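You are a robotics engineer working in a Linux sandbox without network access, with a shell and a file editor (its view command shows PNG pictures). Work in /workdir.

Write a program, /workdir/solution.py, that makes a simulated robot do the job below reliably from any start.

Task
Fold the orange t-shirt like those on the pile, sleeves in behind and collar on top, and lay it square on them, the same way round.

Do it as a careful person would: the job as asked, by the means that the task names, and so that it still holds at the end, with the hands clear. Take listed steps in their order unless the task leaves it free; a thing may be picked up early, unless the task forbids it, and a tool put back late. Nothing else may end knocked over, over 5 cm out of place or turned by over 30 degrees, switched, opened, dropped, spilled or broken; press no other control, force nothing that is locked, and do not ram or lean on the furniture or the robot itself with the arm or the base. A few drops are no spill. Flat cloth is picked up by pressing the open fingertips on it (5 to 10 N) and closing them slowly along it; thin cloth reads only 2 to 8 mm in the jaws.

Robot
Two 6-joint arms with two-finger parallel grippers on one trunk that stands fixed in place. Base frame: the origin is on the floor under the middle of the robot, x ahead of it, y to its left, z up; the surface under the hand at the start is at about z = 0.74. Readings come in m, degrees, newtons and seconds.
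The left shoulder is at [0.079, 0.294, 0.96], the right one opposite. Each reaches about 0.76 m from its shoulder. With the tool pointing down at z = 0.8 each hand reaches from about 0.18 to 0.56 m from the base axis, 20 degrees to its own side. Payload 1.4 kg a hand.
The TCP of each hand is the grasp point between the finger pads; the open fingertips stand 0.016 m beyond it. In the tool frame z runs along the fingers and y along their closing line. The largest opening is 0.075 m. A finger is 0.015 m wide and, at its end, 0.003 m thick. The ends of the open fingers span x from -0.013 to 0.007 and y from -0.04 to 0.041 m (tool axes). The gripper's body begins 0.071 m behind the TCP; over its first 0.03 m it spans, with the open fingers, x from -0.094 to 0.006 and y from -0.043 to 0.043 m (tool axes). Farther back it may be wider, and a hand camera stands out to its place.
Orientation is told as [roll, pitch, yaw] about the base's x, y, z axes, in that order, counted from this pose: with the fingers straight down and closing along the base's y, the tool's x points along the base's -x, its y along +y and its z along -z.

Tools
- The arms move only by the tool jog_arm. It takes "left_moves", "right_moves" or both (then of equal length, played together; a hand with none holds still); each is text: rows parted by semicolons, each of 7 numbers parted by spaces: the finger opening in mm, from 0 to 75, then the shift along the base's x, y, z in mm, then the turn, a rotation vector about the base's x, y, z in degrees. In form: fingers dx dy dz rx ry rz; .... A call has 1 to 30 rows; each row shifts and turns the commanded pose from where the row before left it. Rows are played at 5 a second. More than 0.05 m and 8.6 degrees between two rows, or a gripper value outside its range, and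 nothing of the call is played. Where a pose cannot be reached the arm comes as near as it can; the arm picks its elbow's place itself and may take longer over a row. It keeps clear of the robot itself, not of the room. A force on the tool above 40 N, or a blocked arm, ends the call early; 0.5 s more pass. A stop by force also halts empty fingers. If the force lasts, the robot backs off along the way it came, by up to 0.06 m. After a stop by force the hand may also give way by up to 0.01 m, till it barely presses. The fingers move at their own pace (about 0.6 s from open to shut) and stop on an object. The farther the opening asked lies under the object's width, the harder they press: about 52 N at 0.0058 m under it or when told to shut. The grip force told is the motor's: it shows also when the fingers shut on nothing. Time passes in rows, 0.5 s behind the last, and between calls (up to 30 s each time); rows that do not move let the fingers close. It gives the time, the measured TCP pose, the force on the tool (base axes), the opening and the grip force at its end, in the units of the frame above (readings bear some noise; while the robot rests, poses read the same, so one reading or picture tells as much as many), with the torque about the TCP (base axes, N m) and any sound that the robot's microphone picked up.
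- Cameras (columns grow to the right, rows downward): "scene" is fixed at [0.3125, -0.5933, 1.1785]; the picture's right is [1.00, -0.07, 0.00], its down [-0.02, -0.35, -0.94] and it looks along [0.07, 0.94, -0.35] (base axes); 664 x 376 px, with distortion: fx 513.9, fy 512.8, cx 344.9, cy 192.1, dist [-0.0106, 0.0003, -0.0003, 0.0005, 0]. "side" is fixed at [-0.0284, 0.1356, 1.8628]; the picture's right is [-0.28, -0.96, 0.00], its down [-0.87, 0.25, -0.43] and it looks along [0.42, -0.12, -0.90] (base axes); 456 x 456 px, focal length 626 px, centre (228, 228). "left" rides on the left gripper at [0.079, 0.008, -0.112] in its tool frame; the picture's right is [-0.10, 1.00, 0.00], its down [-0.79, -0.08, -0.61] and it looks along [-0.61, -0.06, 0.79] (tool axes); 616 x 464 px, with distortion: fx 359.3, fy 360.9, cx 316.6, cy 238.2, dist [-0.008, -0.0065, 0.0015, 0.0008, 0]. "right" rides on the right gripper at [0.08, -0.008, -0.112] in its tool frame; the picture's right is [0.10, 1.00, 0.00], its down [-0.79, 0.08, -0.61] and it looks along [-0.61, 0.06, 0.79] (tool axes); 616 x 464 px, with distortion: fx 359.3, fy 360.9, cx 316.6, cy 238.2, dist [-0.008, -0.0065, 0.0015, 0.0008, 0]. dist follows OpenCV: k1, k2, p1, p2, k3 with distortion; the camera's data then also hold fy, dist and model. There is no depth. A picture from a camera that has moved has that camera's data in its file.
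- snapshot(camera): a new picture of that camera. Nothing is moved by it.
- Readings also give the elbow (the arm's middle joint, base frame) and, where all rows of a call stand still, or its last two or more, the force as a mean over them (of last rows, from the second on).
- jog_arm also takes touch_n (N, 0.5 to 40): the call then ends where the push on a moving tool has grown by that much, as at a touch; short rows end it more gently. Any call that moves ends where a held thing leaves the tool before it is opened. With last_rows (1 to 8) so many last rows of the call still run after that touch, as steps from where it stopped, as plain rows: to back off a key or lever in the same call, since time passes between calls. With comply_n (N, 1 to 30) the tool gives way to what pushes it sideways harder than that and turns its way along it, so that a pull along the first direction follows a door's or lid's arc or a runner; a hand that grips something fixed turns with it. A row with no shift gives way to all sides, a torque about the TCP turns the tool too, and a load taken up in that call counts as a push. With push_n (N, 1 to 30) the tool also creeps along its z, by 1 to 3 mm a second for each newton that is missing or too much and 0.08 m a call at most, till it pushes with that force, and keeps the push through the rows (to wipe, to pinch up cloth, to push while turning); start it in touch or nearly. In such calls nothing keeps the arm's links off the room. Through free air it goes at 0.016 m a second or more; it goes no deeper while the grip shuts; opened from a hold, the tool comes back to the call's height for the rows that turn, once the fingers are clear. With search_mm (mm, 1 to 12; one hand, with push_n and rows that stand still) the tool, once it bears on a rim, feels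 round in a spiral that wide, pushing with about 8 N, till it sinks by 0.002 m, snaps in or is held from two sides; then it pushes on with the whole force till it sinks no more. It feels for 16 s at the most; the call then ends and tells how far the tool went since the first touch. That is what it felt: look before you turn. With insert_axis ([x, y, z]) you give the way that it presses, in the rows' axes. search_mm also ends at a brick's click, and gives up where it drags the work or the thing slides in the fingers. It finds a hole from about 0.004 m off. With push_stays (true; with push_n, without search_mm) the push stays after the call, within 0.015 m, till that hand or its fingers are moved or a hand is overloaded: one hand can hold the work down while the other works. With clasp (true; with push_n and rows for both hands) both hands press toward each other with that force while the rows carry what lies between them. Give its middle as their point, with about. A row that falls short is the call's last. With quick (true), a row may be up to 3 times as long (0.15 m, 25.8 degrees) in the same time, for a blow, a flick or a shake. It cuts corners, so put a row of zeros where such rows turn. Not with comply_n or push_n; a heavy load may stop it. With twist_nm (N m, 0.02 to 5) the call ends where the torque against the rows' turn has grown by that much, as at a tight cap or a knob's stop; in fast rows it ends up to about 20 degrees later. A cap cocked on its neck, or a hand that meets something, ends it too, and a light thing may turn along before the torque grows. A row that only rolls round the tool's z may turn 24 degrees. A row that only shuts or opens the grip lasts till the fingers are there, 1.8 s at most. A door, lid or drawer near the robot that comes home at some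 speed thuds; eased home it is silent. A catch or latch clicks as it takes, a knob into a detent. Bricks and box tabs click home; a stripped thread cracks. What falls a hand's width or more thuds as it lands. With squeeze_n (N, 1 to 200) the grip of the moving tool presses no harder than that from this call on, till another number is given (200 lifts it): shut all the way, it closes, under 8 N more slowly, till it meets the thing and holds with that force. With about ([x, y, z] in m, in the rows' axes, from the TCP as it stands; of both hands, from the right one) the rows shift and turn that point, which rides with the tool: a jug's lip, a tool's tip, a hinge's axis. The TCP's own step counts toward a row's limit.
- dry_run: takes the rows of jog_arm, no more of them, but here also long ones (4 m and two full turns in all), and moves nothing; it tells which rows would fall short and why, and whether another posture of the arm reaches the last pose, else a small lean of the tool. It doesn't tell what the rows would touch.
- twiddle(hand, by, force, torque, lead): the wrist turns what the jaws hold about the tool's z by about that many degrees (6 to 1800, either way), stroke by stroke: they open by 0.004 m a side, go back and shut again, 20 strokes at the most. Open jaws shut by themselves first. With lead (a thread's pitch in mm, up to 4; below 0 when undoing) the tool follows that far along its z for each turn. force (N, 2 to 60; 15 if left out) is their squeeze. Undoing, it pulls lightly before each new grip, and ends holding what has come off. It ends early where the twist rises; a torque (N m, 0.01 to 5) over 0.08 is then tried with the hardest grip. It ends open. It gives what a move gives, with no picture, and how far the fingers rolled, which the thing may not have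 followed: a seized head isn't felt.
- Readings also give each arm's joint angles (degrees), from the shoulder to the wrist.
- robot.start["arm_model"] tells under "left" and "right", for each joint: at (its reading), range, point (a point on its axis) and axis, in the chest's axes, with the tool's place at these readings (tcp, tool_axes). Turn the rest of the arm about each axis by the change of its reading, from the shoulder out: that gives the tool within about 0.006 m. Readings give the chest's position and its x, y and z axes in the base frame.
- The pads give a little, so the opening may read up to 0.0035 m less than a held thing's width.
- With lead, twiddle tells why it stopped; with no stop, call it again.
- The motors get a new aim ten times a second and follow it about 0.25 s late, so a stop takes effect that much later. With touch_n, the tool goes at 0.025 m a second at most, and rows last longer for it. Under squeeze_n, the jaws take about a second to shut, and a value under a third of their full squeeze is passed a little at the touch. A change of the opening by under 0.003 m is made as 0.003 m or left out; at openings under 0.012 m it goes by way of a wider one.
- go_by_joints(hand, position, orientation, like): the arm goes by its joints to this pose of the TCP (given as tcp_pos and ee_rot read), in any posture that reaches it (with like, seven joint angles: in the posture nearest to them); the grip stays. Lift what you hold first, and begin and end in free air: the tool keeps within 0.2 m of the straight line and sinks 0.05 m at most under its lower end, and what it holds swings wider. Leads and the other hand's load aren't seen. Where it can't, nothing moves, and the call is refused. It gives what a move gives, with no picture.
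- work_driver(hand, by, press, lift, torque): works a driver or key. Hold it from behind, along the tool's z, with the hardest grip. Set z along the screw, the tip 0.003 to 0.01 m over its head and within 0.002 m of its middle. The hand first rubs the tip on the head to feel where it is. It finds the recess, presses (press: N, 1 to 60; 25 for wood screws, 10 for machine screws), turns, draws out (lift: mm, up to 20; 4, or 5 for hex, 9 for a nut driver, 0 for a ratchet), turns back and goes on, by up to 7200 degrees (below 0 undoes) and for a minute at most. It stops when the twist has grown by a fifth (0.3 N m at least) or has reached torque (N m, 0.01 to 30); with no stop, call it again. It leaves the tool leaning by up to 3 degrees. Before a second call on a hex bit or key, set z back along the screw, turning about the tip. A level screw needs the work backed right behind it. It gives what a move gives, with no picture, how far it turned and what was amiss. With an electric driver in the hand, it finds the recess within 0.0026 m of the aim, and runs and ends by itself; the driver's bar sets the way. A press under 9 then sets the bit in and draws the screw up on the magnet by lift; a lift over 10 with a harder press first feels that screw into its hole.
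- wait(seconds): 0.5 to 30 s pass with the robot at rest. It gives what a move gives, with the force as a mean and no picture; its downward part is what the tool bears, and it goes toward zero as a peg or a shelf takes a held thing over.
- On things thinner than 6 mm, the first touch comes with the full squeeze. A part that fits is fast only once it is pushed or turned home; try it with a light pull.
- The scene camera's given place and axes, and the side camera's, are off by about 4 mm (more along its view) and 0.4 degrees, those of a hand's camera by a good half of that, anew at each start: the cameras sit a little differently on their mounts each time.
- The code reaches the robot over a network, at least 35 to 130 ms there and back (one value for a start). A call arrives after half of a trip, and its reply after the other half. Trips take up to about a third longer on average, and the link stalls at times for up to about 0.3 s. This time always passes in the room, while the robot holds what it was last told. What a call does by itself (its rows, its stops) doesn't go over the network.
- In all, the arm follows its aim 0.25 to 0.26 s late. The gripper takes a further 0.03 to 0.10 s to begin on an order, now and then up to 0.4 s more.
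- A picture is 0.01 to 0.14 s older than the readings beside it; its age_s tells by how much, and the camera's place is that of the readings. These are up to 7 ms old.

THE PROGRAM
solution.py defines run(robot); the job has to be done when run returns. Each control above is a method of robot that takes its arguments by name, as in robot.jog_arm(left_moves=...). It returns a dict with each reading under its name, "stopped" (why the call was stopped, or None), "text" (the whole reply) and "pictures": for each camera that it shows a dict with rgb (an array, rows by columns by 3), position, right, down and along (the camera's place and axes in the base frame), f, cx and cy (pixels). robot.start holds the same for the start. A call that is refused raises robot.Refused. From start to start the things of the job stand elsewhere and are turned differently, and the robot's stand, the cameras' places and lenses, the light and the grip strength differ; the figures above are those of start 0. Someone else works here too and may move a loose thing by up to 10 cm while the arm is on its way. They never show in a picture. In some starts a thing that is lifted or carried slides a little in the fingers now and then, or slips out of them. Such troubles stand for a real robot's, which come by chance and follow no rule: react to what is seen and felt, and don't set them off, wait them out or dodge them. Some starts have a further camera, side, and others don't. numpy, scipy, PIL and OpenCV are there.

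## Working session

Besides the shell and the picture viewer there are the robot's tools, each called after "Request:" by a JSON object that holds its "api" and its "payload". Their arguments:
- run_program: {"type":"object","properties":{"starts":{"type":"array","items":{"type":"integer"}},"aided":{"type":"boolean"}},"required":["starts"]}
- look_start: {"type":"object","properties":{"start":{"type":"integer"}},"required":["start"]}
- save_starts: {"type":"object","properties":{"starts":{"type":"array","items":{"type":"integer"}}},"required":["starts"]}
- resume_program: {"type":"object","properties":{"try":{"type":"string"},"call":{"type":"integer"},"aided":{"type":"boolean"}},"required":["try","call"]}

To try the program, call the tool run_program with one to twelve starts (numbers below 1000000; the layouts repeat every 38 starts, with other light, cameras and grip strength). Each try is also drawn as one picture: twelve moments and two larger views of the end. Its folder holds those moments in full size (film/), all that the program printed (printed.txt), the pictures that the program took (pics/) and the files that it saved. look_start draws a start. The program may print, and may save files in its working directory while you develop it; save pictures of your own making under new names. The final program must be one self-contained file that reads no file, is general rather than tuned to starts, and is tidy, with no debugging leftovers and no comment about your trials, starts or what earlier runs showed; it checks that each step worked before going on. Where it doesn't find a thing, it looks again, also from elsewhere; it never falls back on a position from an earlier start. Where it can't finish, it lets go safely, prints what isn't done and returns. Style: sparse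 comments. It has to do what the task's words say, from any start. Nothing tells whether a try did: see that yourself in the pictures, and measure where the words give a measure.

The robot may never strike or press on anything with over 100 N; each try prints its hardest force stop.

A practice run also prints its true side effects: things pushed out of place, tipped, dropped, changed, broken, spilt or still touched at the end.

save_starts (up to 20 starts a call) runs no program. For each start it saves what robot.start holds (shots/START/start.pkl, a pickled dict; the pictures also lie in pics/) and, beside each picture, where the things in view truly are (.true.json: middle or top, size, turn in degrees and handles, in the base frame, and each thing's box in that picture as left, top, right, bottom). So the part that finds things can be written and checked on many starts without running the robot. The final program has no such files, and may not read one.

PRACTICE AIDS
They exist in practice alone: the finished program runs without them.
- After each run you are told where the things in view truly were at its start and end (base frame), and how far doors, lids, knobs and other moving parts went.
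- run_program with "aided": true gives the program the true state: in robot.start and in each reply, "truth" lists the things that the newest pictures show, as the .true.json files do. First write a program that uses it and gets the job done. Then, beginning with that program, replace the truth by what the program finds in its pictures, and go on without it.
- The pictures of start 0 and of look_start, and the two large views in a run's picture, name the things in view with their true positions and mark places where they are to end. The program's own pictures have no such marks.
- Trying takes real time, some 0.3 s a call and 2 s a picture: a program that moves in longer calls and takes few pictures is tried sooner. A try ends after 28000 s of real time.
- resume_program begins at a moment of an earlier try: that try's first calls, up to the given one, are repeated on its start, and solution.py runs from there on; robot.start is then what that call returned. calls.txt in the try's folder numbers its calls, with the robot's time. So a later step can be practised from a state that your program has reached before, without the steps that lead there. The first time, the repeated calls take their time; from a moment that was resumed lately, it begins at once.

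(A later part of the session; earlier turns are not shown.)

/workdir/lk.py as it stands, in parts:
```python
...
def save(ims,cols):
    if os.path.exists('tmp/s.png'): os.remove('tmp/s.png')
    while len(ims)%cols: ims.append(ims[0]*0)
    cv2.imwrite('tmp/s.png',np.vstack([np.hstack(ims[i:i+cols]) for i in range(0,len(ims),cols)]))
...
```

```bash
cd /workdir && sed -n 330,700p solution.py
```

```text
def table_edge(views, hem):
    """The x of the table's near edge: the first long, straight drop in brightness before the hem."""
    xs, ys = np.arange(hem, 0.12, -0.002), np.arange(-0.28, 0.29, 0.01)
    steps = np.zeros(len(xs) - 6)
    for view in views:
        shade = np.log(cv2.GaussianBlur(view.rgb, (0, 0), 1).astype(np.float32) + 8)
        for slope in np.arange(-0.042, 0.043, 0.014):
            points = Frame(np.zeros(3), 0).at(xs[:, None] + slope * ys, ys + 0 * xs[:, None])
            label, level = view.sample(view.label, points), view.sample(shade, points)
            usable = (label[:-6] < -0.9) & (label[6:] < 0.1) & (level[6:].min(2) > 2)
            change = (level[1:-5] - level[5:-1]).mean(2)
            for row in np.flatnonzero(usable.sum(1) >= 15):
                steps[row] = max(steps[row], np.percentile(change[row, usable[row]], 25))
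    found = np.flatnonzero(steps > 0.06)
    return max(xs[found[0] + 5], hem - 0.075) if len(found) else hem - 0.02


class Arm:
    """An arm's readings, the pose that it was last told, and what it can reach.

    Its wrist is skewed against the readings. Poses are true ones, except for `reading` and `command`.
    """

    def __init__(self, name, side, start):
        self.name, self.side = name, side
        self.skew, self.doubt = np.zeros(3), 3.0
        model, chest = start['arm_model'][name], np.array(start['chest position'])
        points, axes, roll = model['point'] + chest, np.array(model['tool_axes']).T, np.array(model['axis'][6])
        wrist = points[6] + roll * ((points[5] - points[6]) @ roll)
        tip = model['tcp'] + chest + axes @ FINGERTIPS
        self.base = raised(points[0], 0)
        self.shoulder = np.array([np.linalg.norm(flat(points[1] - points[0])), points[1, 2]])
        self.links = np.linalg.norm([points[3] - points[1], points[4] - points[3], wrist - points[4]], axis=1)
        self.to_wrist = axes.T @ (wrist - tip)
        zero = np.r_[np.array(model['at'])[[1, 3, 4]] - self.joints(tip, axes)[0][:3], 90, 0]
        self.ranges = np.array(model['range'])[[1, 3, 4, 5, 6]] - zero[:, None]
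        self.read(start)
        self.command = self.reading

    def read(self, reply):
        axes = Rotation.from_euler('xyz', reply[f'{self.name}_ee_rot'], degrees=True).as_matrix() @ FINGERS_DOWN
        self.reading = Pose(reply[f'{self.name}_tcp_pos'] + axes @ FINGERTIPS, axes, reply[f'{self.name}_width'])

    def error(self, reading, skew):
        """The hand's true shift and turn from a reading. An upright hand straight ahead has no shift."""
        fingers, level = reading.axes[:, 2], toward(self.bearing(reading.tip) + 90)
        hinges = np.array([level, unit(np.cross(level, fingers)), fingers])
        shift = np.radians(skew[0]) * WRIST_LEVER * (np.cross(level, fingers) + toward(0))
        return shift, Rotation.from_rotvec(skew @ hinges, degrees=True).as_matrix()

    def actual(self, reading):
        shift, swing = self.error(reading, self.skew)
        return Pose(reading.tip + shift, swing @ reading.axes, reading.opening)

    def told(self, pose):
        """The reading at which the hand truly has a pose."""
        reading = pose
        for _ in range(3):
            shift, swing = self.error(reading, self.skew)
            reading = Pose(pose.tip - shift, swing.T @ pose.axes, pose.opening)
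        return reading

    @property
    def tip(self):
        return self.actual(self.reading).tip

    @property
    def aim(self):
        return self.actual(self.command)

    def holds(self, least=0.0007):
        return least < self.reading.opening < 0.016

    def radius(self, point):
        return np.linalg.norm(flat(point - self.base), axis=-1)

    def bearing(self, point):
        return heading_of(point - self.base)

    def joints(self, tip, axes):
        """The five outer joints' angles for a pose, and how much the arm could still stretch."""
        wrist, fingers = tip + axes @ self.to_wrist, axes[:, 2]
        outward = unit(flat(wrist - self.base))
        across = np.cross(UP, outward)
        link = unit(fingers - across * (fingers @ across))
        knuckle = wrist - self.links[2] * link
        span = np.array([(knuckle - self.base) @ outward, knuckle[2]]) - self.shoulder
        upper, fore, length = *self.links[:2], np.linalg.norm(span)
        lift = np.arctan2(*span) - np.arccos(np.clip((upper**2 + length**2 - fore**2) / (2 * upper * length), -1, 1))
        elbow = np.arccos(np.clip((length**2 - upper**2 - fore**2) / (2 * upper * fore), -1, 1))
        pitch = np.arctan2(link @ outward, link[2]) % (2 * np.pi) - lift - elbow
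        level = np.cross(np.cross(link, across), fingers)
        level *= np.sign(level @ across)
        roll = np.arctan2(np.cross(level, axes[:, 1]) @ fingers, level @ axes[:, 1])
        return np.degrees([lift, elbow, pitch, np.arcsin(fingers @ across), roll]), upper + fore - length

    def cramped(self, reading):
        """Whether the hand's camera would meet the arm's base, which is taken for a cone."""
        camera = reading.tip + reading.axes @ CAMERA
        return self.radius(camera) + 0.3 * (camera[2] - TABLE) < CAMERA_ROOM

    def reaches(self, pose):
        reading = self.told(pose)
        angles, stretch = self.joints(reading.tip, reading.axes)
        free = np.abs(angles - self.ranges.mean(1)) < np.ptp(self.ranges, axis=1) / 2 - 4
        clear = max(pose.tip[2] - TABLE, 0) + pose.axes[2] @ CAMERA > 0.028
        return stretch > 0.017 and free.all() and clear and not self.cramped(reading)

    def pose(self, tip, axes, opening, about=None):
        """A pose within reach: leaned (about an axis, if that will do), and falling short if need be."""
        outward = toward(self.bearing(tip))
        if self.cramped(self.told(Pose(tip, axes, opening))):
            outward, about = -outward, None
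        level = np.cross(outward, UP)
        for short in np.arange(0, 0.2, 0.004):
            for axis in ([] if about is None or short else [about * np.copysign(1, about @ level)]) + [level]:
                for angle in np.arange(0, 56, 1.5):
                    pose = Pose(tip - short * outward, turn(axis, angle) @ axes, opening)
                    if self.reaches(pose):
                        return pose
        return Pose(tip, axes, opening)

    def sink(self, point):
        """How far under a surface the fingertips have to be sent to press with about 7 N."""
        return np.clip(0.14 * self.radius(point) ** 2, 0.006, 0.0224)

    def row(self, command):
        last, self.command = self.command, command
        shift = command.tip - last.tip - (command.axes - last.axes) @ FINGERTIPS
        swing = Rotation.from_matrix(command.axes @ last.axes.T).as_rotvec(degrees=True)
        return ' '.join(f'{value:.3f}' for value in (np.clip(command.opening * 1000, 0, 75), *shift * 1000, *swing))


def between(first, second, share):
    return Pose(first.tip + (second.tip - first.tip) * share, blend(first.axes, second.axes, share),
                first.opening + (second.opening - first.opening) * share)


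def rows_between(first, second, step):
    angle = np.degrees(Rotation.from_matrix(second.axes @ first.axes.T).magnitude())
    return max(1, int(np.ceil(max(np.linalg.norm(second.tip - first.tip) / step, angle / 8))))


class Rig:
    """Both arms and the cameras."""

    def __init__(self, robot):
        self.robot = robot
        self.arms = self.right, self.left = Arm('right', -1, robot.start), Arm('left', 1, robot.start)
        self.fixed_cameras = [name for name in robot.start['pictures'] if name not in ('left', 'right')]

    def play(self, paths, step=0.045):
        """Lead arms through lists of poses, in step. False if the robot stopped short."""
        rows = {arm: [arm.command] for arm in paths}
        for poses in zip(*(map(arm.told, path) for arm, path in paths.items())):
            count = max(rows_between(rows[arm][-1], pose, step) for arm, pose in zip(paths, poses))
            for arm, pose in zip(paths, poses):
                rows[arm] += [between(rows[arm][-1], pose, share) for share in shares(count)]
        for first in range(1, max(map(len, rows.values())), 30):
            reply = self.robot.jog_arm(**{f'{arm.name}_moves': '; '.join(map(arm.row, rows[arm][first:first + 30]))
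                                          for arm in paths})
            for arm in self.arms:
                arm.read(reply)
            if reply['stopped']:
                for arm in paths:
                    arm.command = arm.reading._replace(opening=arm.command.opening)
                return False
            # A row that falls short ends the call, and the command stays that far short of it.
            missed = re.findall(r'(left|right) hand out of reach.*?row (\d+).*?short by ([\d.]+) m', reply['text'])
            if missed:
                row, short = first + int(missed[0][1]) - 1, {name: float(length) for name, _, length in missed}
                for arm in paths:
                    before, target = rows[arm][row - 1:row + 1]
                    share = short.get(arm.name, 0) / max(np.linalg.norm(target.tip - before.tip), 1e-3)
                    arm.command = between(target, before, min(share, 1))
                return False
        return True

    def go(self, poses, step=0.045):
        return self.play({arm: [pose, pose] for arm, pose in poses.items()}, step)

    def travel(self, poses, height=0.09):
        """Go to poses through free air, at a height at least, and never turning the wrist the long way."""
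        paths = {}
        for arm, pose in poses.items():
            start, end = (p._replace(tip=raised(p.tip, max(p.tip[2] - TABLE, height))) for p in (arm.aim, pose))
            middle = between(start, end, 0.5)
            if rows_between(start, end, 1) > 12:
                middle = middle._replace(axes=upright(arm.bearing(middle.tip)))
            start, middle, end = (arm.pose(*p) for p in (start, middle, end))
            paths[arm] = [start, middle, end, pose]
        if not (self.play(paths) or self.go(poses)):
            raise Trouble('an arm could not get where it had to go')

    def settle(self, tips, tolerance=0.002):
        """Work the fingertips to their places, in x and y, against the joints' friction."""
        for gain in (1, 0.8, 0.6, 0.5):
            errors = {arm: flat(tip - arm.tip) for arm, tip in tips.items()}
            poses = {arm: [arm.aim._replace(tip=arm.aim.tip + gain * error.clip(-0.02, 0.02))]
                     for arm, error in errors.items() if np.linalg.norm(error) > tolerance}
            if not poses or not self.play(poses, 0.012):
                break

    def look(self, arm):
        reply = self.robot.snapshot(camera=arm.name)
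        return View(reply['pictures'][arm.name], arm)

    def look_round(self):
        return [View(self.robot.snapshot(camera=name)['pictures'][name]) for name in self.fixed_cameras]

    def park(self, *arms):
        self.travel({arm: arm.pose(np.array([0.32, arm.side * 0.36, TABLE + 0.19]), upright(-arm.side * 30), 0)
                     for arm in arms})

    def make_room(self, arm):
        self.park(self.left if arm is self.right else self.right)

    def survey(self, middle):
        """Both hands' views of the table round a point, from its left and its right."""
        above, aside = raised(middle, 0.19), np.array([0.05, 0.22, 0])
        self.travel({arm: arm.pose(above + arm.side * aside, upright(-arm.side * 82), 0) for arm in self.arms})
        return [self.look(arm) for arm in self.arms]

    def overlook(self, point, heading, height):
        """The right hand's view from above a point."""
        self.travel({self.right: self.right.pose(raised(point, height), upright(heading), 0.075)}, 0.12)
        return self.look(self.right)


def across(arm, point, out):
    """Upright tool axes that close along a direction, with the wrist turned least."""
    bearing = arm.bearing(point)
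    return upright(bearing + wrapped(heading_of(out) + 90 - bearing, 180))


def pinch(rig, arm, edge, out, grip, pile, axes=None, inset=np.zeros(3)):
    """Pinch up the cloth at a corner: one finger pins it, the other lands beside it and sweeps the edge up.

    Gives the point held, or None if the corner isn't there or can't be got hold of.
    An edge on the pile has no outline to look for, and gets one try only, since a miss pushes the pile.
    """
    axes = across(arm, edge, out) if axes is None else axes
    sought = unit(out - unit(inset)) if inset.any() else out
    level = edge[2] - TABLE
    tries = [(0, 0, 0.001)] if level > 0.01 else [(0, 0, 0.0017), (-3, 0.003, 0.0013), (3, 0.006, 0.001)]
    for tilt, deeper, firm in tries:
        span = grip.depth + deeper + grip.gap
        to_middle = inset + out * (grip.gap - span / 2)
        sink, spare = arm.sink(edge + to_middle), 0.006 * toward(arm.bearing(edge))

        def hover():
            low = arm.pose(edge + to_middle + spare - sink * UP, pointed(axes, -out, grip.tilt + tilt), 0, out)
            tip, leaned, _ = arm.pose(raised(low.tip, level + 0.05), low.axes, 0, out)
            return Pose(tip - spare, leaned, span / np.linalg.norm(flat(leaned[:, 1])))

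        rig.travel({arm: hover()}, level + 0.05)
        if level < 0.01:
            seen = rig.look(arm).corner(edge, sought, grip.thickness, pile)
            if seen is None:
                return None
            edge = seen
        middle, leaned, opening = hover()
        rise = abs(leaned[2, 1]) * opening / 2
        rig.go({arm: Pose(raised(middle, level + grip.thickness + 0.007 + rise), leaned, opening)}, 0.02)
        rig.settle({arm: middle})
        # Leaning fingers would jam if they were sent straight down.
        pressed = raised(arm.aim.tip - 0.5 * sink * leaned[:, 2], level - sink)
        rig.go({arm: Pose(pressed + UP * rise, leaned, opening)}, 0.005)
        closing = np.r_[np.arange(opening - 0.004, 0.011, -0.004) / opening, 0, 0, 0, 0]
        rig.play({arm: [Pose(pressed - out * span / 2 * (1 - share) + UP * rise * share, leaned, opening * share)
                        for share in closing]})
        if arm.holds(firm):
            held = raised(middle - out * span / 2, level)
            rig.play({arm: [Pose(held, leaned, 0)]})
            return held
        rig.play({arm: [arm.aim._replace(opening=opening), Pose(raised(pressed, level + 0.02), leaned, opening)]})
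    return None


def let_go(rig, *arms):
    rig.play({arm: [arm.aim._replace(opening=0.024)] * 3 for arm in arms})
    rig.go({arm: arm.pose(arm.aim.tip + UP * 0.06, arm.aim.axes, 0.024) for arm in arms}, 0.02)


def ease_off(rig, *arms):
    """Take the load off pressing hands, so that they drag nothing along, and lift them."""
    rig.play({arm: [arm.aim._replace(tip=arm.tip), arm.pose(arm.tip + UP * 0.06, arm.aim.axes, arm.aim.opening)]
              for arm in arms}, 0.02)


def progress(arm, path):
    return np.argmin([np.linalg.norm(pose.tip - arm.tip) for pose in path])


def carry(rig, paths):
    """Carry pinched cloth. If that fails, a hand that still holds it lays it back, and False is given."""
    rig.play({arm: path + path[-1:] for arm, path in paths.items()})
    if all(arm.holds() and np.linalg.norm(path[-1].tip - arm.tip) < 0.04 for arm, path in paths.items()):
        return True
    for arm, path in paths.items():
        if arm.holds():
            rig.play({arm: path[progress(arm, path)::-1]})
    let_go(rig, *paths)
    return False


def arc(start, end, rise, count):
    """Points that take cloth over its fold, from the table to a height over their end."""
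    apex = 0.38 * np.linalg.norm(end - start)
    return [(share, start + (end - start) * share + UP * (apex * bow(share) + rise * share)) for share in shares(count)]


def lay_in(rig, arm, held, end, out, axes, lean, count, release):
    """Carry a pinched corner inward over its fold, leaning the hand as it goes, and let go of it there."""
    def pose(tip, angle, opening=0):
        leaned = pointed(axes, out, angle)
        return arm.pose(tip, leaned, opening, leaned[:, 1])

    rise = release[0][1]
    if carry(rig, {arm: [pose(tip, (lean + 5) * share - 5) for share, tip in arc(held, end, rise, count)]}):
        rig.play({arm: [pose(end - out * onward + UP * height, angle, opening)
                        for onward, height, angle, opening in release]})


def press_spots(rig, shirt, goal):
    """Where the hands can slide the shirt from with the least cloth ahead of them or beside them to wrinkle."""
    cloth = np.array(list(product(np.arange(0.01, 0.45, 0.02), np.arange(-0.25, 0.26, 0.02))))
    cloth = cloth[outside(cloth, SHIRT.outline) < 0]
    motion = shirt.local(goal.at(*cloth.T)) - cloth

    def cost(pair):
        first, run = pair[0], pair[1] - pair[0]
        offset = cloth - first - np.outer(np.clip((cloth - first) @ run / (run @ run), 0, 1), run)
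        ahead, beside = (offset * motion).sum(1), (offset * motion[:, ::-1]) @ [1, -1]
        places = [(arm, frame.at(*spot)) for arm, spot in zip(rig.arms, pair) for frame in (shirt, goal)]
        strain = sum(max(0, arm.radius(place) - 0.57, (abs(arm.bearing(place)) - 51) / 100) for arm, place in places)
        return (np.maximum(ahead, 0) + 0.5 * abs(beside)).mean() + 0.1 * strain

    spots = np.array(list(product((0.08, 0.31), (0.04, 0.12))))
    pairs = [(right, left) for right in spots * [1, -1] for left in spots
             if left[1] - right[1] > 0.1 and np.linalg.norm(left - right) > 0.2]
    return dict(zip(rig.arms, min(pairs, key=cost)))


def drag(rig, shirt, goal):
    """Slide the flat shirt under both hands' open fingers, unless it has been moved meanwhile."""
    spots = press_spots(rig, shirt, goal)

    def pose(arm, share, height=None):
        spin = (goal.yaw - shirt.yaw) * share
        frame = Frame(shirt.at(0.2, 0) * (1 - share) + goal.at(0.2, 0) * share, shirt.yaw + spin)
        tip = frame.at(*((spots[arm] - [0.2, 0]) * (1 + 0.03 * share)))
        axes = upright(np.clip(arm.bearing(shirt.at(*spots[arm])), -25, 25) + spin)
        return arm.pose(raised(tip, -arm.sink(tip) if height is None else height), axes, 0.07, axes[:, 1])

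    rig.travel({arm: pose(arm, 0, 0.06) for arm in rig.arms})
    seen, quality = match([rig.look(arm) for arm in rig.arms], SHIRT, shirt)
    if quality < 0.6 or seen.gap(shirt)[0] > 0.03:
        return
    rig.go({arm: pose(arm, 0, 0.018) for arm in rig.arms}, 0.03)
    rig.play({arm: [pose(arm, 0)] for arm in rig.arms}, 0.005)
    ends = {arm: arm.tip + pose(arm, 1).tip - arm.aim.tip for arm in rig.arms}
    if rig.play({arm: [pose(arm, share) for share in (*shares(4), 1)] for arm in rig.arms}, 0.012):
        rig.settle(ends, 0.006)
    ease_off(rig, *rig.arms)


def shove(rig, arm, start, goal, spin=0):
    """Slide folded cloth under one hand's open fingers, and spin it on the way."""
    def pose(share, height):
        axes = upright(arm.bearing(goal) + spin * (share - 0.5))
```

```bash
cd /workdir && sed -n 700,1043p solution.py
```

```text
        axes = upright(arm.bearing(goal) + spin * (share - 0.5))
        return arm.pose(start + (goal - start) * share + UP * height, axes, 0.075, axes[:, 1])

    count = int(max(np.linalg.norm(goal - start) / 0.012, abs(spin) / 5)) + 1
    sink = arm.sink((start + goal) / 2)
    rig.make_room(arm)
    rig.travel({arm: pose(0, 0.08)})
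    rig.go({arm: pose(0, 0.03)}, 0.03)
    end = arm.tip + goal - start
    rig.play({arm: [pose(0, -sink)]}, 0.005)
    if rig.play({arm: [pose(share, -sink) for share in (*shares(count), 1)]}):
        rig.settle({arm: end}, 0.005)
    ease_off(rig, arm)


def put_down(rig, arm, axes, way):
    end = arm.aim.tip
    rig.play({arm: [arm.pose(end + way * onward + UP * height, pointed(axes, -way, lean), opening)
                    for onward, height, lean, opening in PACKET_RELEASE]})


def draw_back(rig, arm, packet, goal, pile):
    """Pull a packet on the pile by the point of its fold that both shifts and turns it to its goal.

    False if there is no room for a finger before the fold, or the fold wasn't got hold of.
    """
    shift, spin = packet.local(goal.origin), 0.6 * wrapped(goal.yaw - packet.yaw)
    lever, gyration = HALF_LENGTH - PACKET_GRIP.depth, 0.085
    aside = (lever * shift[1] + gyration ** 2 * np.radians(spin)) / max(-shift[0], 0.008)
    edge = packet.at(-HALF_LENGTH, np.clip(aside, -0.065, 0.065), PILE_TOP)
    if outside(pile.local(edge[None]), PILE.outline)[0] > -0.012:
        return False
    held = pinch(rig, arm, edge, -packet.u, PACKET_GRIP, pile)
    if held is None:
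        return False
    pull = flat(Frame(goal.origin, packet.yaw + spin).at(*packet.local(held)) - held)
    start, axes = raised(arm.tip, PILE_TOP + 0.016), turn(UP, spin) @ across(arm, edge, -packet.u)
    end = start + pull - 0.01 * goal.u
    rig.play({arm: [arm.pose(tip, pointed(axes, goal.u, 20), 0) for tip in (start, end)]}, 0.005)
    rig.settle({arm: end}, 0.003)
    put_down(rig, arm, axes, -goal.u)
    return True


def course(arm, packet, goal):
    """The way of a hand that tows a packet by its point LEAD from the table onto the pile.

    The packet follows like a cart with its axle behind the hand, the nearer the higher the hand is.
    Gives the hand's places and headings, and where the point would come to lie if it were dropped.
    """
    first, last = (toward(frame.yaw + heading_of(LEAD)) for frame in (packet, goal))
    start, end = packet.at(*LEAD) - TRAIL * first, goal.at(*LEAD) - (TRAIL + 0.03) * last
    share = np.linspace(0, 1, 44)[:, None]

    def plan(onward, back):
        axle = ((1 - share)**3 * start + 3 * share * (1 - share)**2 * (start + onward * first)
                + 3 * share**2 * (1 - share) * (end - back * last) + share**3 * end)
        axle = np.vstack([axle, end + np.outer(shares(6) * 0.03, last)])
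        ways = np.gradient(axle, axis=0)
        steps = np.linalg.norm(ways, axis=1)
        ways, run = ways / steps[:, None], np.cumsum(steps) - steps[0]
        stages = [0, 0.05, 0.12, run[-1] - 0.07, run[-1] - 0.02, run[-1]]
        heights = np.interp(run, stages, [0, 0.08, TOW_HEIGHT, TOW_HEIGHT, PILE_TOP + 0.05, PILE_TOP + 0.016])
        places = axle + ways * np.interp(run, stages, TRAIL - np.array([0, 0.025, 0.064, 0.06, 0.02, 0]))[:, None]
        curvature = np.linalg.norm(np.gradient(ways, axis=0), axis=1) / steps * (1 + 0.5 * run / run[-1])
        cost = curvature.max() + 60 * max(0, arm.radius(places).max() - 0.57)
        return cost, places + np.outer(heights, UP), ways, axle + TRAIL * ways

    handles = np.arange(0.06, 0.33, 0.02)
    return min((plan(onward, back) for onward in handles for back in handles), key=lambda choice: choice[0])[1:]


class Job:
    def __init__(self, rig):
        self.rig = rig
        self.shirt = self.packet = self.pile = self.near_pile = self.table_edge = self.packet_width = None

    def find_shirt(self, views):
        guess = self.shirt or Frame(np.array([0.27, 0, 0]), 0)
        for offset in (0, 0.1, -0.1, 0):
            rough = search(views, SHIRT, guess, 0.3, 45) if views else guess
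            views = self.rig.survey(rough.at(0.18, 0) if rough else guess.at(0.18, offset))
            rough = search(views, SHIRT, rough or guess, 0.2, 45)
            if rough:
                self.shirt, quality = match(views, SHIRT, rough, calibrate=True)
                if quality > 0.7:
                    return views
            views += self.rig.look_round()
        raise Trouble('the shirt was not found lying flat')

    def find_pile(self):
        guess = self.pile or Frame(np.array([0.42, -0.45, 0]), -10)
        cloth = (self.packet, PILE) if self.packet else (self.shirt, SHIRT)
        for offset in (0, 0, -0.12, 0.12, 0, 0):
            view = self.rig.overlook(guess.at(-0.07, offset), guess.yaw, 0.21)
            rough = search([view], PILE, Frame(guess.origin, 0), 0.25, 45, cloth)
            if rough:
                pile, quality = match([view], PILE, rough)
                if quality > 0.8 and np.less(pile.gap(guess), (0.035, 8)).all() and not offset:
                    self.pile = pile
                    return
                guess = pile if quality > 0.6 else rough
        raise Trouble('the pile was not found')

    def sight_pile(self):
        """Find the pile again. Gives its frame as seen from close by, where the arm's own errors cancel."""
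        for _ in range(3):
            self.find_pile()
            pile, quality = match([self.rig.overlook(self.pile.at(-0.06, -0.035), self.pile.yaw, 0.1)], PILE, self.pile)
            if quality > 0.6 and np.less(pile.gap(self.pile), (0.03, 6)).all():
                return pile
        raise Trouble('the pile could not be made out from close by')

    def pile_side(self):
        return self.pile.at(*PILE.outline.T)[:, 1].max()

    def cloth(self, middle, height):
        for offset in (0, 0.06, -0.06):
            points = silhouette(self.rig.survey(middle + [offset, 0, 0]), Frame(middle, 0), height, self.pile)
            if points is not None:
                return points
        raise Trouble('the shirt was lost from sight')

    def prepare(self):
        views = self.find_shirt([View(picture, getattr(self.rig, name, None))
                                 for name, picture in self.rig.robot.start['pictures'].items()])
        self.table_edge = table_edge(views + self.rig.look_round(), self.shirt.at(*SHIRT.outline.T)[:, 0].min())
        self.find_pile()
        self.place_shirt()

    def place_shirt(self):
        """Slide the shirt to where both hands reach all of it."""
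        goal = Frame(np.array([max(0.23, self.table_edge + 0.004), max(0, self.pile_side() + 0.262), 0]), 2)
        for distance, angle in ((0.012, 3), (0.02, 4), (0.025, 5), (0.03, 6), (0.03, 6)):
            if np.less(self.shirt.gap(goal), (distance, angle)).all():
                return
            drag(self.rig, self.shirt, goal)
            self.shirt = goal
            self.find_shirt([])
        raise Trouble('the shirt could not be slid within reach')

    def fold_hem(self, arm, corner=None):
        """Lay a corner of the hem onto the shirt's back. False if that corner wasn't got hold of."""
        rig, shirt = self.rig, self.shirt
        corner = shirt.at(*SHIRT.outline[1] * [1, arm.side]) if corner is None else corner
        out, axes = arm.side * shirt.v, pointed(upright(shirt.yaw), -shirt.u, 8)
        rig.make_room(arm)
        held = pinch(rig, arm, corner, out, HEM_GRIP, self.pile, axes, 0.018 * shirt.u)
        if held is not None:
            end = shirt.at(0.018, arm.side * (2 * HALF_WIDTH - 0.138))
            lay_in(rig, arm, held, end, out, axes, lean=22, count=12, release=HEM_RELEASE)
        return held is not None

    def fold_in(self, arm, corner, end):
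        """Lay a corner that lies outside the fold line onto the shirt's back."""
        rig, shirt = self.rig, self.shirt
        out = arm.side * shirt.v
        rig.make_room(arm)
        held = pinch(rig, arm, corner, out, SLEEVE_GRIP, self.pile)
        if held is not None:
            lay_in(rig, arm, held, end, out, upright(shirt.yaw), lean=15, count=20, release=SLEEVE_RELEASE)

    def fold_side(self, arm):
        """Fold in whatever still lies outside the fold line on one side."""
        shirt, out = self.shirt, arm.side * self.shirt.v
        for _ in range(5):
            cloth = self.cloth(shirt.at(0.2, 0), 0.005)
            u, v = (shirt.local(cloth) * [1, arm.side]).T
            if v.max() < HALF_WIDTH + 0.035:
                return
            corner = outermost(cloth, out)
            if v[u < 0.06].max(initial=0) > HALF_WIDTH + 0.04:
                self.fold_hem(arm, outermost(cloth[u < 0.1], unit(out - shirt.u)))
            elif v.max() > 0.19:
                self.fold_in(arm, corner, shirt.at(0.336, arm.side * (2 * HALF_WIDTH - 0.225) + 0.004))
            else:
                self.fold_in(arm, corner, corner - out * (2 * (v.max() - HALF_WIDTH) - SLEEVE_GRIP.depth))
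        raise Trouble(f'the {arm.name} side could not be folded in')

    def fold_sides(self):
        right, left = self.rig.arms
        for _ in range(3):
            if self.fold_hem(right):
                break
            self.find_shirt([])
            self.place_shirt()
        self.fold_side(right)
        left_half = Shape(SHIRT.outline[:11], SHIRT.heights)
        shirt, quality = match([self.rig.look(right), self.rig.look(left)], left_half, self.shirt)
        if quality > 0.6:
            self.shirt = shirt
        self.fold_hem(left)
        self.fold_side(left)

    def fold_half(self):
        """Bring the shoulders over to the hem, which turns the chest and the collar up."""
        rig = self.rig
        middle = self.shirt.at(0.22, 0)
        for attempt in range(5):
            cloth = self.cloth(middle, 0.006)
            frame, size = box(cloth, 0)
            middle = frame.origin
            if size[0] < 0.3:
                self.packet = Frame(middle, frame.yaw + 180)
                return
            aside = frame.at(0.19, 0)[1]
            if abs(aside) > 0.03 + 0.01 * attempt:
                shove(rig, rig.right if aside < 0 else rig.left, frame.at(0.05, 0), frame.at(0.05, -0.7 * aside))
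                continue
            u, v = frame.local(cloth).T
            hem = np.percentile(u[abs(v) < 0.07], 0.5)
            self.bring_over(Frame(frame.at(hem, v[abs(u - hem - 0.05) < 0.03].mean()), frame.yaw), cloth)
        raise Trouble('the shirt could not be folded in half')

    def bring_over(self, strip, cloth):
        rig = self.rig
        rig.travel({arm: arm.pose(strip.at(0.3, arm.side * 0.17, 0.11), upright(strip.yaw - arm.side * 32), 0.03)
                    for arm in rig.arms})
        for arm in rig.arms:
            out = toward(strip.yaw + arm.side * 58)
            if pinch(rig, arm, outermost(cloth, out), out, SHOULDER_GRIP, self.pile) is None:
                return let_go(rig, *rig.arms)
        # Each hand goes to its mirror image across the fold, or the cloth would slew the lower half round.
        strip = Frame(strip.origin, heading_of(rig.right.tip + rig.left.tip - 2 * strip.origin))
        held = strip.local(np.array([arm.tip for arm in rig.arms]))
        paths, ends = {}, {}
        for arm, (u, v) in zip(rig.arms, held):
            end = strip.at(0.026 + held[:, 0].mean() - u, v + arm.side * 0.004)
            axes = pointed(pointed(upright(strip.yaw - arm.side * 90), -arm.side * strip.v, 26), strip.u, 5)
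            paths[arm] = [arm.pose(tip, blend(arm.aim.axes, axes, share), 0)
                          for share, tip in arc(raised(arm.aim.tip, 0), end, 0.028, 26)]
            stroke = strip.u * np.clip(end[0] - TRUNK, 0, 0.04)
            ends[arm] = [Pose(end - stroke * share + UP * height, axes, opening) for share, height, opening in (
                (0.1, 0.028, 0.01), (0.2, 0.028, 0.018), (0.3, 0.028, 0.024), (0.5, 0.024, 0.024),
                (0.8, 0.024, 0.024), (1, 0.034, 0.024), (1, 0.07, 0.024), (0.5, 0.11, 0.024))]
        if carry(rig, paths):
            rig.play(ends)

    def turn_packet(self):
        """Spin the packet till the corner that it is towed by points ahead and to the right. Gives its points."""
        rig = self.rig
        spot = np.array([max(0.37, self.table_edge + 0.15), max(-0.06, self.pile_side() + 0.2), 0])
        even_arc = 2 * (heading_of(self.pile.origin - spot) - heading_of(LEAD)) - self.pile.yaw

        def cost(frame):
            return abs(frame.yaw - even_arc) + 3000 * max(0, rig.right.radius(frame.at(*LEAD)) - 0.47)

        goal = min((Frame(spot, yaw) for yaw in range(88, 121, 4)), key=cost)
        for _ in range(4):
            spin = wrapped(goal.yaw - self.packet.yaw)
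            shove(rig, rig.right, self.packet.origin, goal.origin, spin / 0.88)
            cloth = self.cloth(goal.origin, 0.012)
            self.packet, (_, self.packet_width) = box(cloth, goal.yaw - 0.25 * spin)
            if np.less(self.packet.gap(goal), (0.05, 22)).all():
                return cloth
        raise Trouble('the folded shirt could not be turned')

    def tow(self, cloth, pile):
        """Draw the packet onto the pile by a corner of its fold. False if that corner wasn't got hold of."""
        rig, arm = self.rig, self.rig.right

        def take(corner, way):
            return pinch(rig, arm, corner, way, PACKET_GRIP, pile, upright(heading_of(way) + 90))

        def pose(tip, way):
            return arm.pose(tip, pointed(upright(heading_of(way) + 90), -way, 20), 0)

        way = toward(self.packet.yaw + heading_of(LEAD))
        held = take(outermost(cloth, way), way)
        if held is None:
            return False
        packet = Frame(self.packet.origin + held - self.packet.at(*LEAD), self.packet.yaw)
        # It lags behind the turn, and is laid down a little short, since it can only be pulled square.
        aside = np.clip(0.8 * (PILE_WIDTH - self.packet_width), -0.012, 0.012)
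        goal = Frame(pile.at(0.022, aside), pile.yaw - 3.3)
        places, ways, drops = course(arm, packet, goal)
        path, done = list(map(pose, places, ways)), 1
        for _ in range(4):
            rig.play({arm: path[done:] + path[-1:]}, 0.02)
            done = progress(arm, path)
            if np.linalg.norm(drops[done] - drops[-1]) < 0.025:
                break
            if not arm.holds():
                on_pile = outside(pile.local(drops[done:done + 1]), PILE.outline)[0] < 0.01
                corner = raised(drops[done] + ways[done] * PACKET_GRIP.depth, PILE_TOP if on_pile else 0)
                if take(corner, ways[done]) is None:
                    raise Trouble('the folded shirt slipped from the hand')
        else:
            raise Trouble('the folded shirt could not be drawn onto the pile')
        rig.settle({arm: places[-1]}, 0.004)
        put_down(rig, arm, upright(heading_of(ways[-1]) + 90), ways[-1])
        return True

    def stack(self):
        for _ in range(3):
            cloth = self.turn_packet()
            self.rig.make_room(self.rig.right)
            self.near_pile = self.sight_pile()
            if self.tow(cloth, self.near_pile):
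                return
        raise Trouble('the folded shirt could not be got hold of')

    def top_shirt(self):
        """The frame of the shirt that lies on the pile, carried over to the pile as seen from close by."""
        for aside in (0, 0.05, -0.05):
            view = self.rig.overlook(self.pile.at(-0.095, aside), self.pile.yaw, 0.21)
            fold, clearness = view.fold_edge(self.pile)
            left, right = view.sides(fold)
            middle = self.pile.local(fold.at(HALF_LENGTH, (left - right) / 2))
            if clearness > 0.05 and abs(left + right - PILE_WIDTH) < 0.06:
                return Frame(self.near_pile.at(*middle), self.near_pile.yaw + fold.yaw - self.pile.yaw)
        raise Trouble('the shirt was not found on the pile')

    def square(self):
        goal = Frame(self.near_pile.at(-0.004, 0), self.near_pile.yaw)
        packet = self.top_shirt()
        for limits in ((0.009, 3.5), (0.015, 7), (0.02, 9)):
            if np.less(packet.gap(goal), limits).all():
                return
            if not draw_back(self.rig, self.rig.right, packet, goal, self.near_pile):
                break
            packet = self.top_shirt()
        if not np.less(packet.gap(goal), (0.025, 10)).all():
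            raise Trouble('the shirt does not lie square on the pile')
        if abs(self.packet_width - PILE_WIDTH) > 0.025:
            raise Trouble('the folded shirt is not as wide as those on the pile')


def run(robot):
    rig = Rig(robot)
    job = Job(rig)
    steps = [(job.prepare, 'bringing the shirt within reach'), (job.fold_sides, 'folding the sleeves in'),
             (job.fold_half, 'folding the shirt in half'), (job.stack, 'laying it on the pile'),
             (job.square, 'squaring it with the pile')]
    try:
        while steps:
            steps[0][0]()
            steps.pop(0)
    except (Trouble, robot.Refused) as trouble:
        print(f'Stopped, because {trouble}. Not done: ' + ', '.join(name for _, name in steps))
        with suppress(robot.Refused):
            let_go(rig, *rig.arms)
    with suppress(Trouble, robot.Refused):
        rig.park(*rig.arms)
```

```bash
cd /workdir && python3 - <<'E'
from PIL import Image, ImageDraw
import os
d='runs/057_start7608/pics/'
names=['095_right','096_left','114_left','125_right','126_left','140_right','141_left','145_right','147_right','149_right','165_right','188_right']
W,H=462,348
im=Image.new('RGB',(W*4,H*3))
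for i,n in enumerate(names):
    p=Image.open(d+n+'.png').convert('RGB').resize((W,H))
    ImageDraw.Draw(p).text((4,4),n,fill=(0,255,0))
    im.paste(p,((i%4)*W,(i//4)*H))
im.save('tmp/s.png')
E
```

```text
(no output)
```

View /workdir/tmp/s.png

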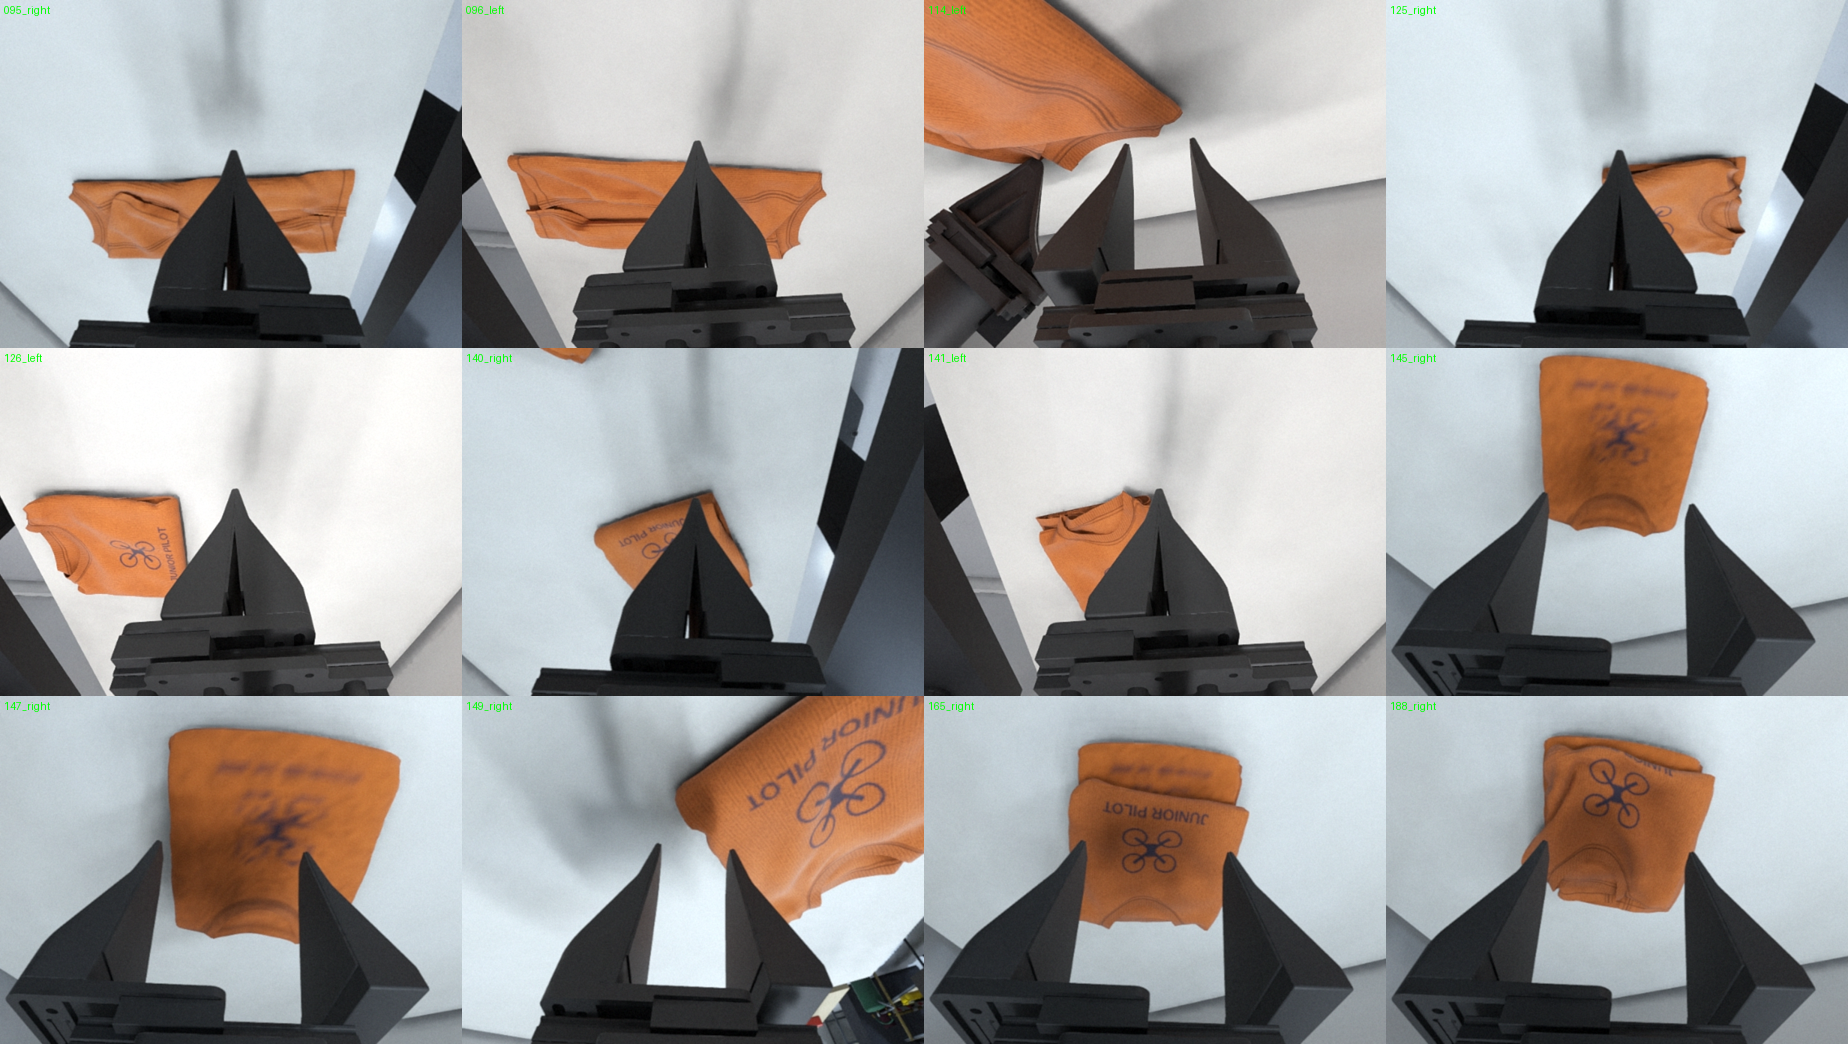

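```bash
cd /workdir && sed -n '160,195p' runs/057_start7608/calls.txt | cut -c1-260; python3 - <<'E'
from PIL import Image, ImageDraw
import os
d='runs/057_start7608/pics/'
names=['165_right','175_right','188_right']
W,H=616,464
im=Image.new('RGB',(W*3,H))
for i,n in enumerate(names):
    p=Image.open(d+n+'.png').convert('RGB').resize((W,H))
    ImageDraw.Draw(p).text((4,4),n,fill=(0,255,0))
    im.paste(p,((i%4)*W,(i//4)*H))
im.save('tmp/s.png')
E
```

```text
(no output)
```

View /workdir/tmp/s.png

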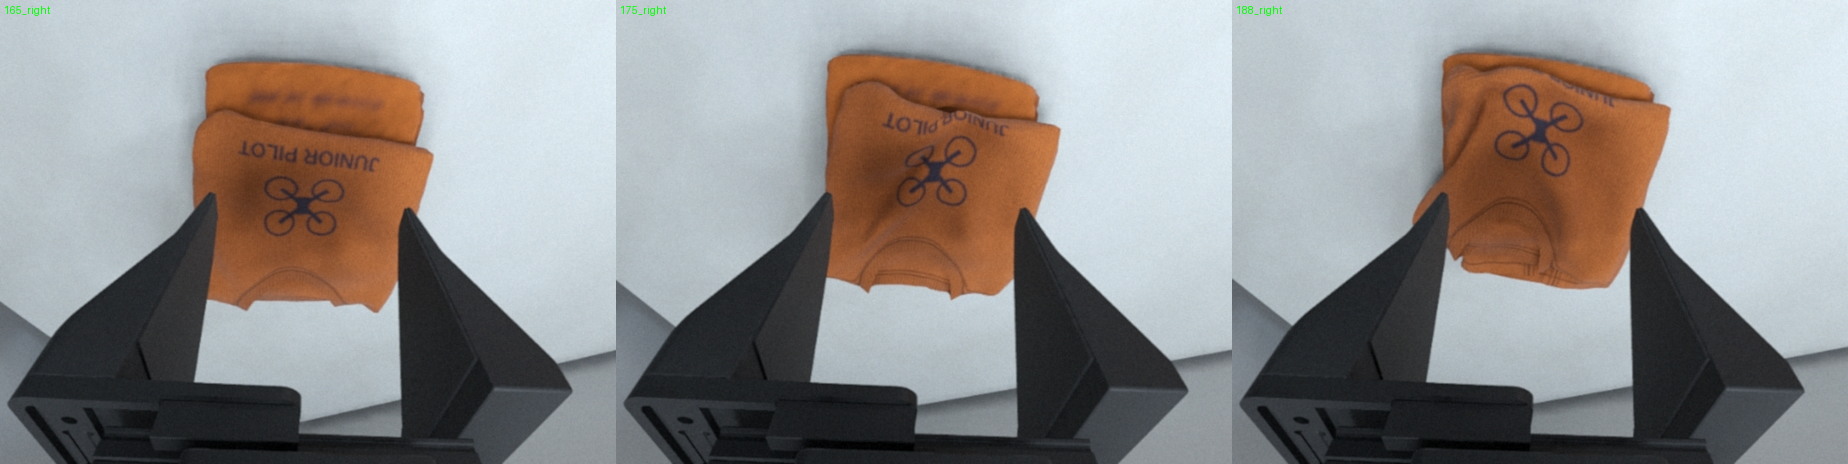

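```bash
cd /workdir && wc -l runs/057_start7608/calls.txt; tail -n 32 runs/057_start7608/calls.txt | cut -c1-300; ls runs | tail -30; ls *.py
```

```text
157 runs/057_start7608/calls.txt
126 195.1 s jog_arm
127 198.1 s jog_arm
128 200.7 s jog_arm
129 201.4 s jog_arm
130 208.6 s jog_arm
131 215.2 s jog_arm
132 217.9 s jog_arm
133 218.7 s jog_arm
134 221.5 s jog_arm
135 223.7 s jog_arm
136 223.7 s snapshot
137 227.2 s jog_arm
138 228.2 s jog_arm
139 231.2 s jog_arm
140 233.7 s jog_arm
141 234.5 s jog_arm
142 237.7 s jog_arm
143 240.1 s jog_arm
144 243.4 s jog_arm
145 243.5 s snapshot
146 247.0 s jog_arm
147 247.9 s jog_arm
148 248.7 s jog_arm
149 249.5 s jog_arm
150 252.2 s jog_arm
151 254.8 s jog_arm
152 255.6 s jog_arm
153 258.3 s jog_arm
154 265.3 s jog_arm
155 268.7 s jog_arm
156 268.8 s snapshot
157 271.5 s jog_arm
056_start4575
056_start4581
056_start4587
056_start4590
056_start4595
056_start4597
057_start7601
057_start7603
057_start7604
057_start7606
057_start7608
057_start7610
057_start7611
057_start7612
057_start7614
057_start7616
057_start7617
057_start7618
058_start7606
058_start7608
058_start7619
058_start7620
058_start7622
058_start7623
058_start7624
058_start7625
058_start7626
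058_start7628
058_start7629
058_start7631
base.py
build.py
dev.py
e1.py
ed.py
endv.py
ev.py
fem.py
fin.py
final_057.py
keys.py
last.py
lib1.py
lk.py
mock.py
mock2.py
p.py
sheet.py
sheets.py
solution.py
sq.py
t1.py
t2.py
t3.py
t4.py
t5.py
t6.py
t7.py
t8.py
t_dry.py
top.py
top1.py
u1.py
u2.py
u3.py
u4.py
u5.py
u6.py
u7.py
v1.py
v2.py
v3.py
v4.py
v5.py
v6.py
v7.py
v8.py
vis0.py
vis1.py
vis2.py
vis3.py
vis4.py
vis5.py
vis6.py
vis7.py
w1.py
w2.py
w3.py
w4.py
w5.py
w6.py
w7.py
x.py
x1.py
x2.py
x3.py
x4.py
x5.py
x6.py
x7.py
x8.py
x_pull.py
```

```bash
cd /workdir && cat dev.py | head -120; cat build.py; tail -n 30 runs/058_start7608/printed.txt | cut -c1-220
```

```text
import pickle, traceback
KEPT, LAST = [], {}
def fmt(x):
    if isinstance(x, Frame): return f'<{x.origin[0]:.3f} {x.origin[1]:.3f} {x.yaw:.1f}>'
    if isinstance(x, (list, tuple, np.ndarray)): return '[' + ' '.join(fmt(v) for v in x) + ']'
    if isinstance(x, (float, np.floating)): return f'{x:.3f}'
    return str(x)
def note(*a):
    with open('log.txt', 'a') as f: print('#', *map(fmt, a), file=f)
def trace(rig, paths, r):
    with open('log.txt', 'a') as f:
        import sys
        who = [sys._getframe(i).f_code.co_name for i in (2, 3)]
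        for arm in paths:
            print(LAST['n'], r['time_s'], *who, arm.name[0], fmt(arm.aim.tip), 'err', ((arm.tip - arm.aim.tip) * 1000).round().astype(int), np.round(r[arm.name + '_ee_rot']).astype(int), 'F', np.round(r[arm.name + '_contact_force']).astype(int), 'w', arm.reading.opening, file=f)
        bad = [k + str(v) for k, v in r.items() if 'out of reach' in k]
        if bad or r['stopped']: print('# STOP', bad, r['stopped'], file=f)
def keep(arm, r):
    KEPT.append(dict(n=LAST['n'], name=arm.name, tip=arm.tip, rtip=arm.reading.tip, axes=arm.reading.axes, skew=arm.skew, truth=r.get('truth')))
    for t in r.get('truth') or []:
        if 'own_corners' in t: LAST['shirt'] = t
    p = [t for t in r.get('truth') or [] if 'size' in t and 'own_corners' not in t]
    if p: LAST['pile'] = max(p, key=lambda t: t['centre'][2])
def peek(rig, arm): rig.look(arm)
def error(f, what):
    t = LAST.get('pile' if what == 'pile' else 'shirt')
    if not t: return ''
    if what == 'pile': T = Frame(np.array(t['centre']), t['yaw'] + 90)
    else:
        c = np.array(t['own_corners']); o = (c[0] + c[1]) / 2
        T = Frame(o, heading_of(t['neck'] - o)) if what == 'shirt' else Frame(np.array(t['centre']), heading_of(np.array(t['neck']) - t['centre']))
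    return 'err ' + str(np.r_[T.local(f.origin) * 1000, wrapped(f.yaw - T.yaw)].round(1))
def stacked():
    s, p = LAST.get('shirt'), LAST.get('pile')
    if not s or not p: return ''
    f = Frame(np.array(p['centre']), p['yaw'] + 90); C = f.local(np.array(s['corners'])) * 1000
    C = np.array([C[(C @ k).argmax()] for k in ([-1, -1], [-1, 1], [1, 1], [1, -1])])
    return 'TRUE c ' + fmt((f.local(np.array(s['centre'])) * 1000).astype(int)) + ' NR NL FL FR ' + fmt(C.astype(int)) + ' pile ' + fmt(f)
def staged(job, steps):
    if RESUME:
        for k, v in RESUME['job'].items():
            setattr(job, k, Frame(np.array(v[1]), v[2]) if isinstance(v, list) and v[0] == 'F' else Shape(np.array(v[1]), v[2]) if isinstance(v, list) else v)
        for arm, s in zip(job.rig.arms, RESUME['skew']): arm.skew, arm.doubt = np.array(s), 1.0
    def wrap(i, f):
        def g():
            f()
            st = {k: ['F', v.origin.round(4).tolist(), float(v.yaw)] if isinstance(v, Frame) else ['S', v.outline.round(4).tolist(), v.heights] if isinstance(v, Shape) else None if v is None else float(v) for k, v in vars(job).items() if k != 'rig'}
            with open('state.txt', 'a') as o: print(dict(stage=i + 1, call=LAST['n'], job=st, skew=[a.skew.round(2).tolist() for a in job.rig.arms]), file=o)
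            note('STAGE', i + 1, 'call', LAST['n'], {k: v for k, v in LAST.get('shirt', {}).items() if k != 'name'})
        return g
    return [(wrap(i, f), n) for i, (f, n) in enumerate(steps)][RESUME['stage'] if RESUME else 0:UNTIL]
def inspect(job):
    if UNTIL < 5 or not job.pile: return
    rig, p = job.rig, job.pile
    rig.overlook(p.at(-0.07, 0), p.yaw, 0.21)
    for s in (-1, 1):
        rig.travel({rig.right: rig.right.pose(p.at(-0.04, s * 0.11, 0.17), upright(np.clip(p.yaw - s * 65, rig.right.bearing(p.origin) - 75, rig.right.bearing(p.origin) + 75)), 0.075)}, 0.14); rig.look(rig.right)
    note('END', LAST.get('shirt'), LAST.get('pile'))
class Counted:
    def __init__(s, r):
        s.r, s.Refused, s.start = r, r.Refused, dict(r.start)
        s.start.setdefault('arm_model', MODEL); s.start.setdefault('pictures', {})
        if RESUME: s.start['pictures'] = dict(scene=0)
        LAST['n'] = RESUME['call'] if RESUME else 0
    def __getattr__(s, k):
        def call(**kw):
            LAST['n'] += 1; return getattr(s.r, k)(**kw)
        return call
main = run
def run(robot):
    global RESUME
    if RESUME: RESUME = min(RESUME, key=lambda s: abs(s['time'] - robot.start['time_s']))
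    try: main(Counted(robot))
    except Exception as e:
        note(traceback.format_exc()); print('ERR', repr(e)[:200])
    pickle.dump(KEPT, open('kept.pkl', 'wb'))
import sys,glob,re
src=''.join(open(f).read() for f in sorted(glob.glob('src/*.py')))
a=dict(x.split('=',1) for x in sys.argv[1:] if '=' in x)
if 'final' in sys.argv:
    src=''.join(l for l in src.splitlines(True) if not l.rstrip().endswith('#dev')).rstrip()+'\n'
else:
    res=None
    if 'resume' in a:
        d,st=a['resume'].split(':'); res=[]
        for x in d.split(','):
          for r in sorted(glob.glob(f'runs/{x}' if '_' in x else f'runs/{x}_*')):
            s=[s for s in map(eval,open(r+'/state.txt')) if s['stage']==int(st)][0]
            s['time']=float(open(r+'/calls.txt').read().splitlines()[s['call']-1].split()[1]); res.append(s); print(r[5:],s['call'],s['time'])
    src+=[l for l in open('base.py') if l.startswith('MODEL')][0]+f"\nRESUME={res}\nUNTIL={a.get('until',5)}\n"+open('dev.py').read()+a.get('extra','').replace(';;','\n')+'\n'+(open(a['file']).read() if 'file' in a else '')
open('solution.py','w').write(src); compile(src,'solution.py','exec')
```

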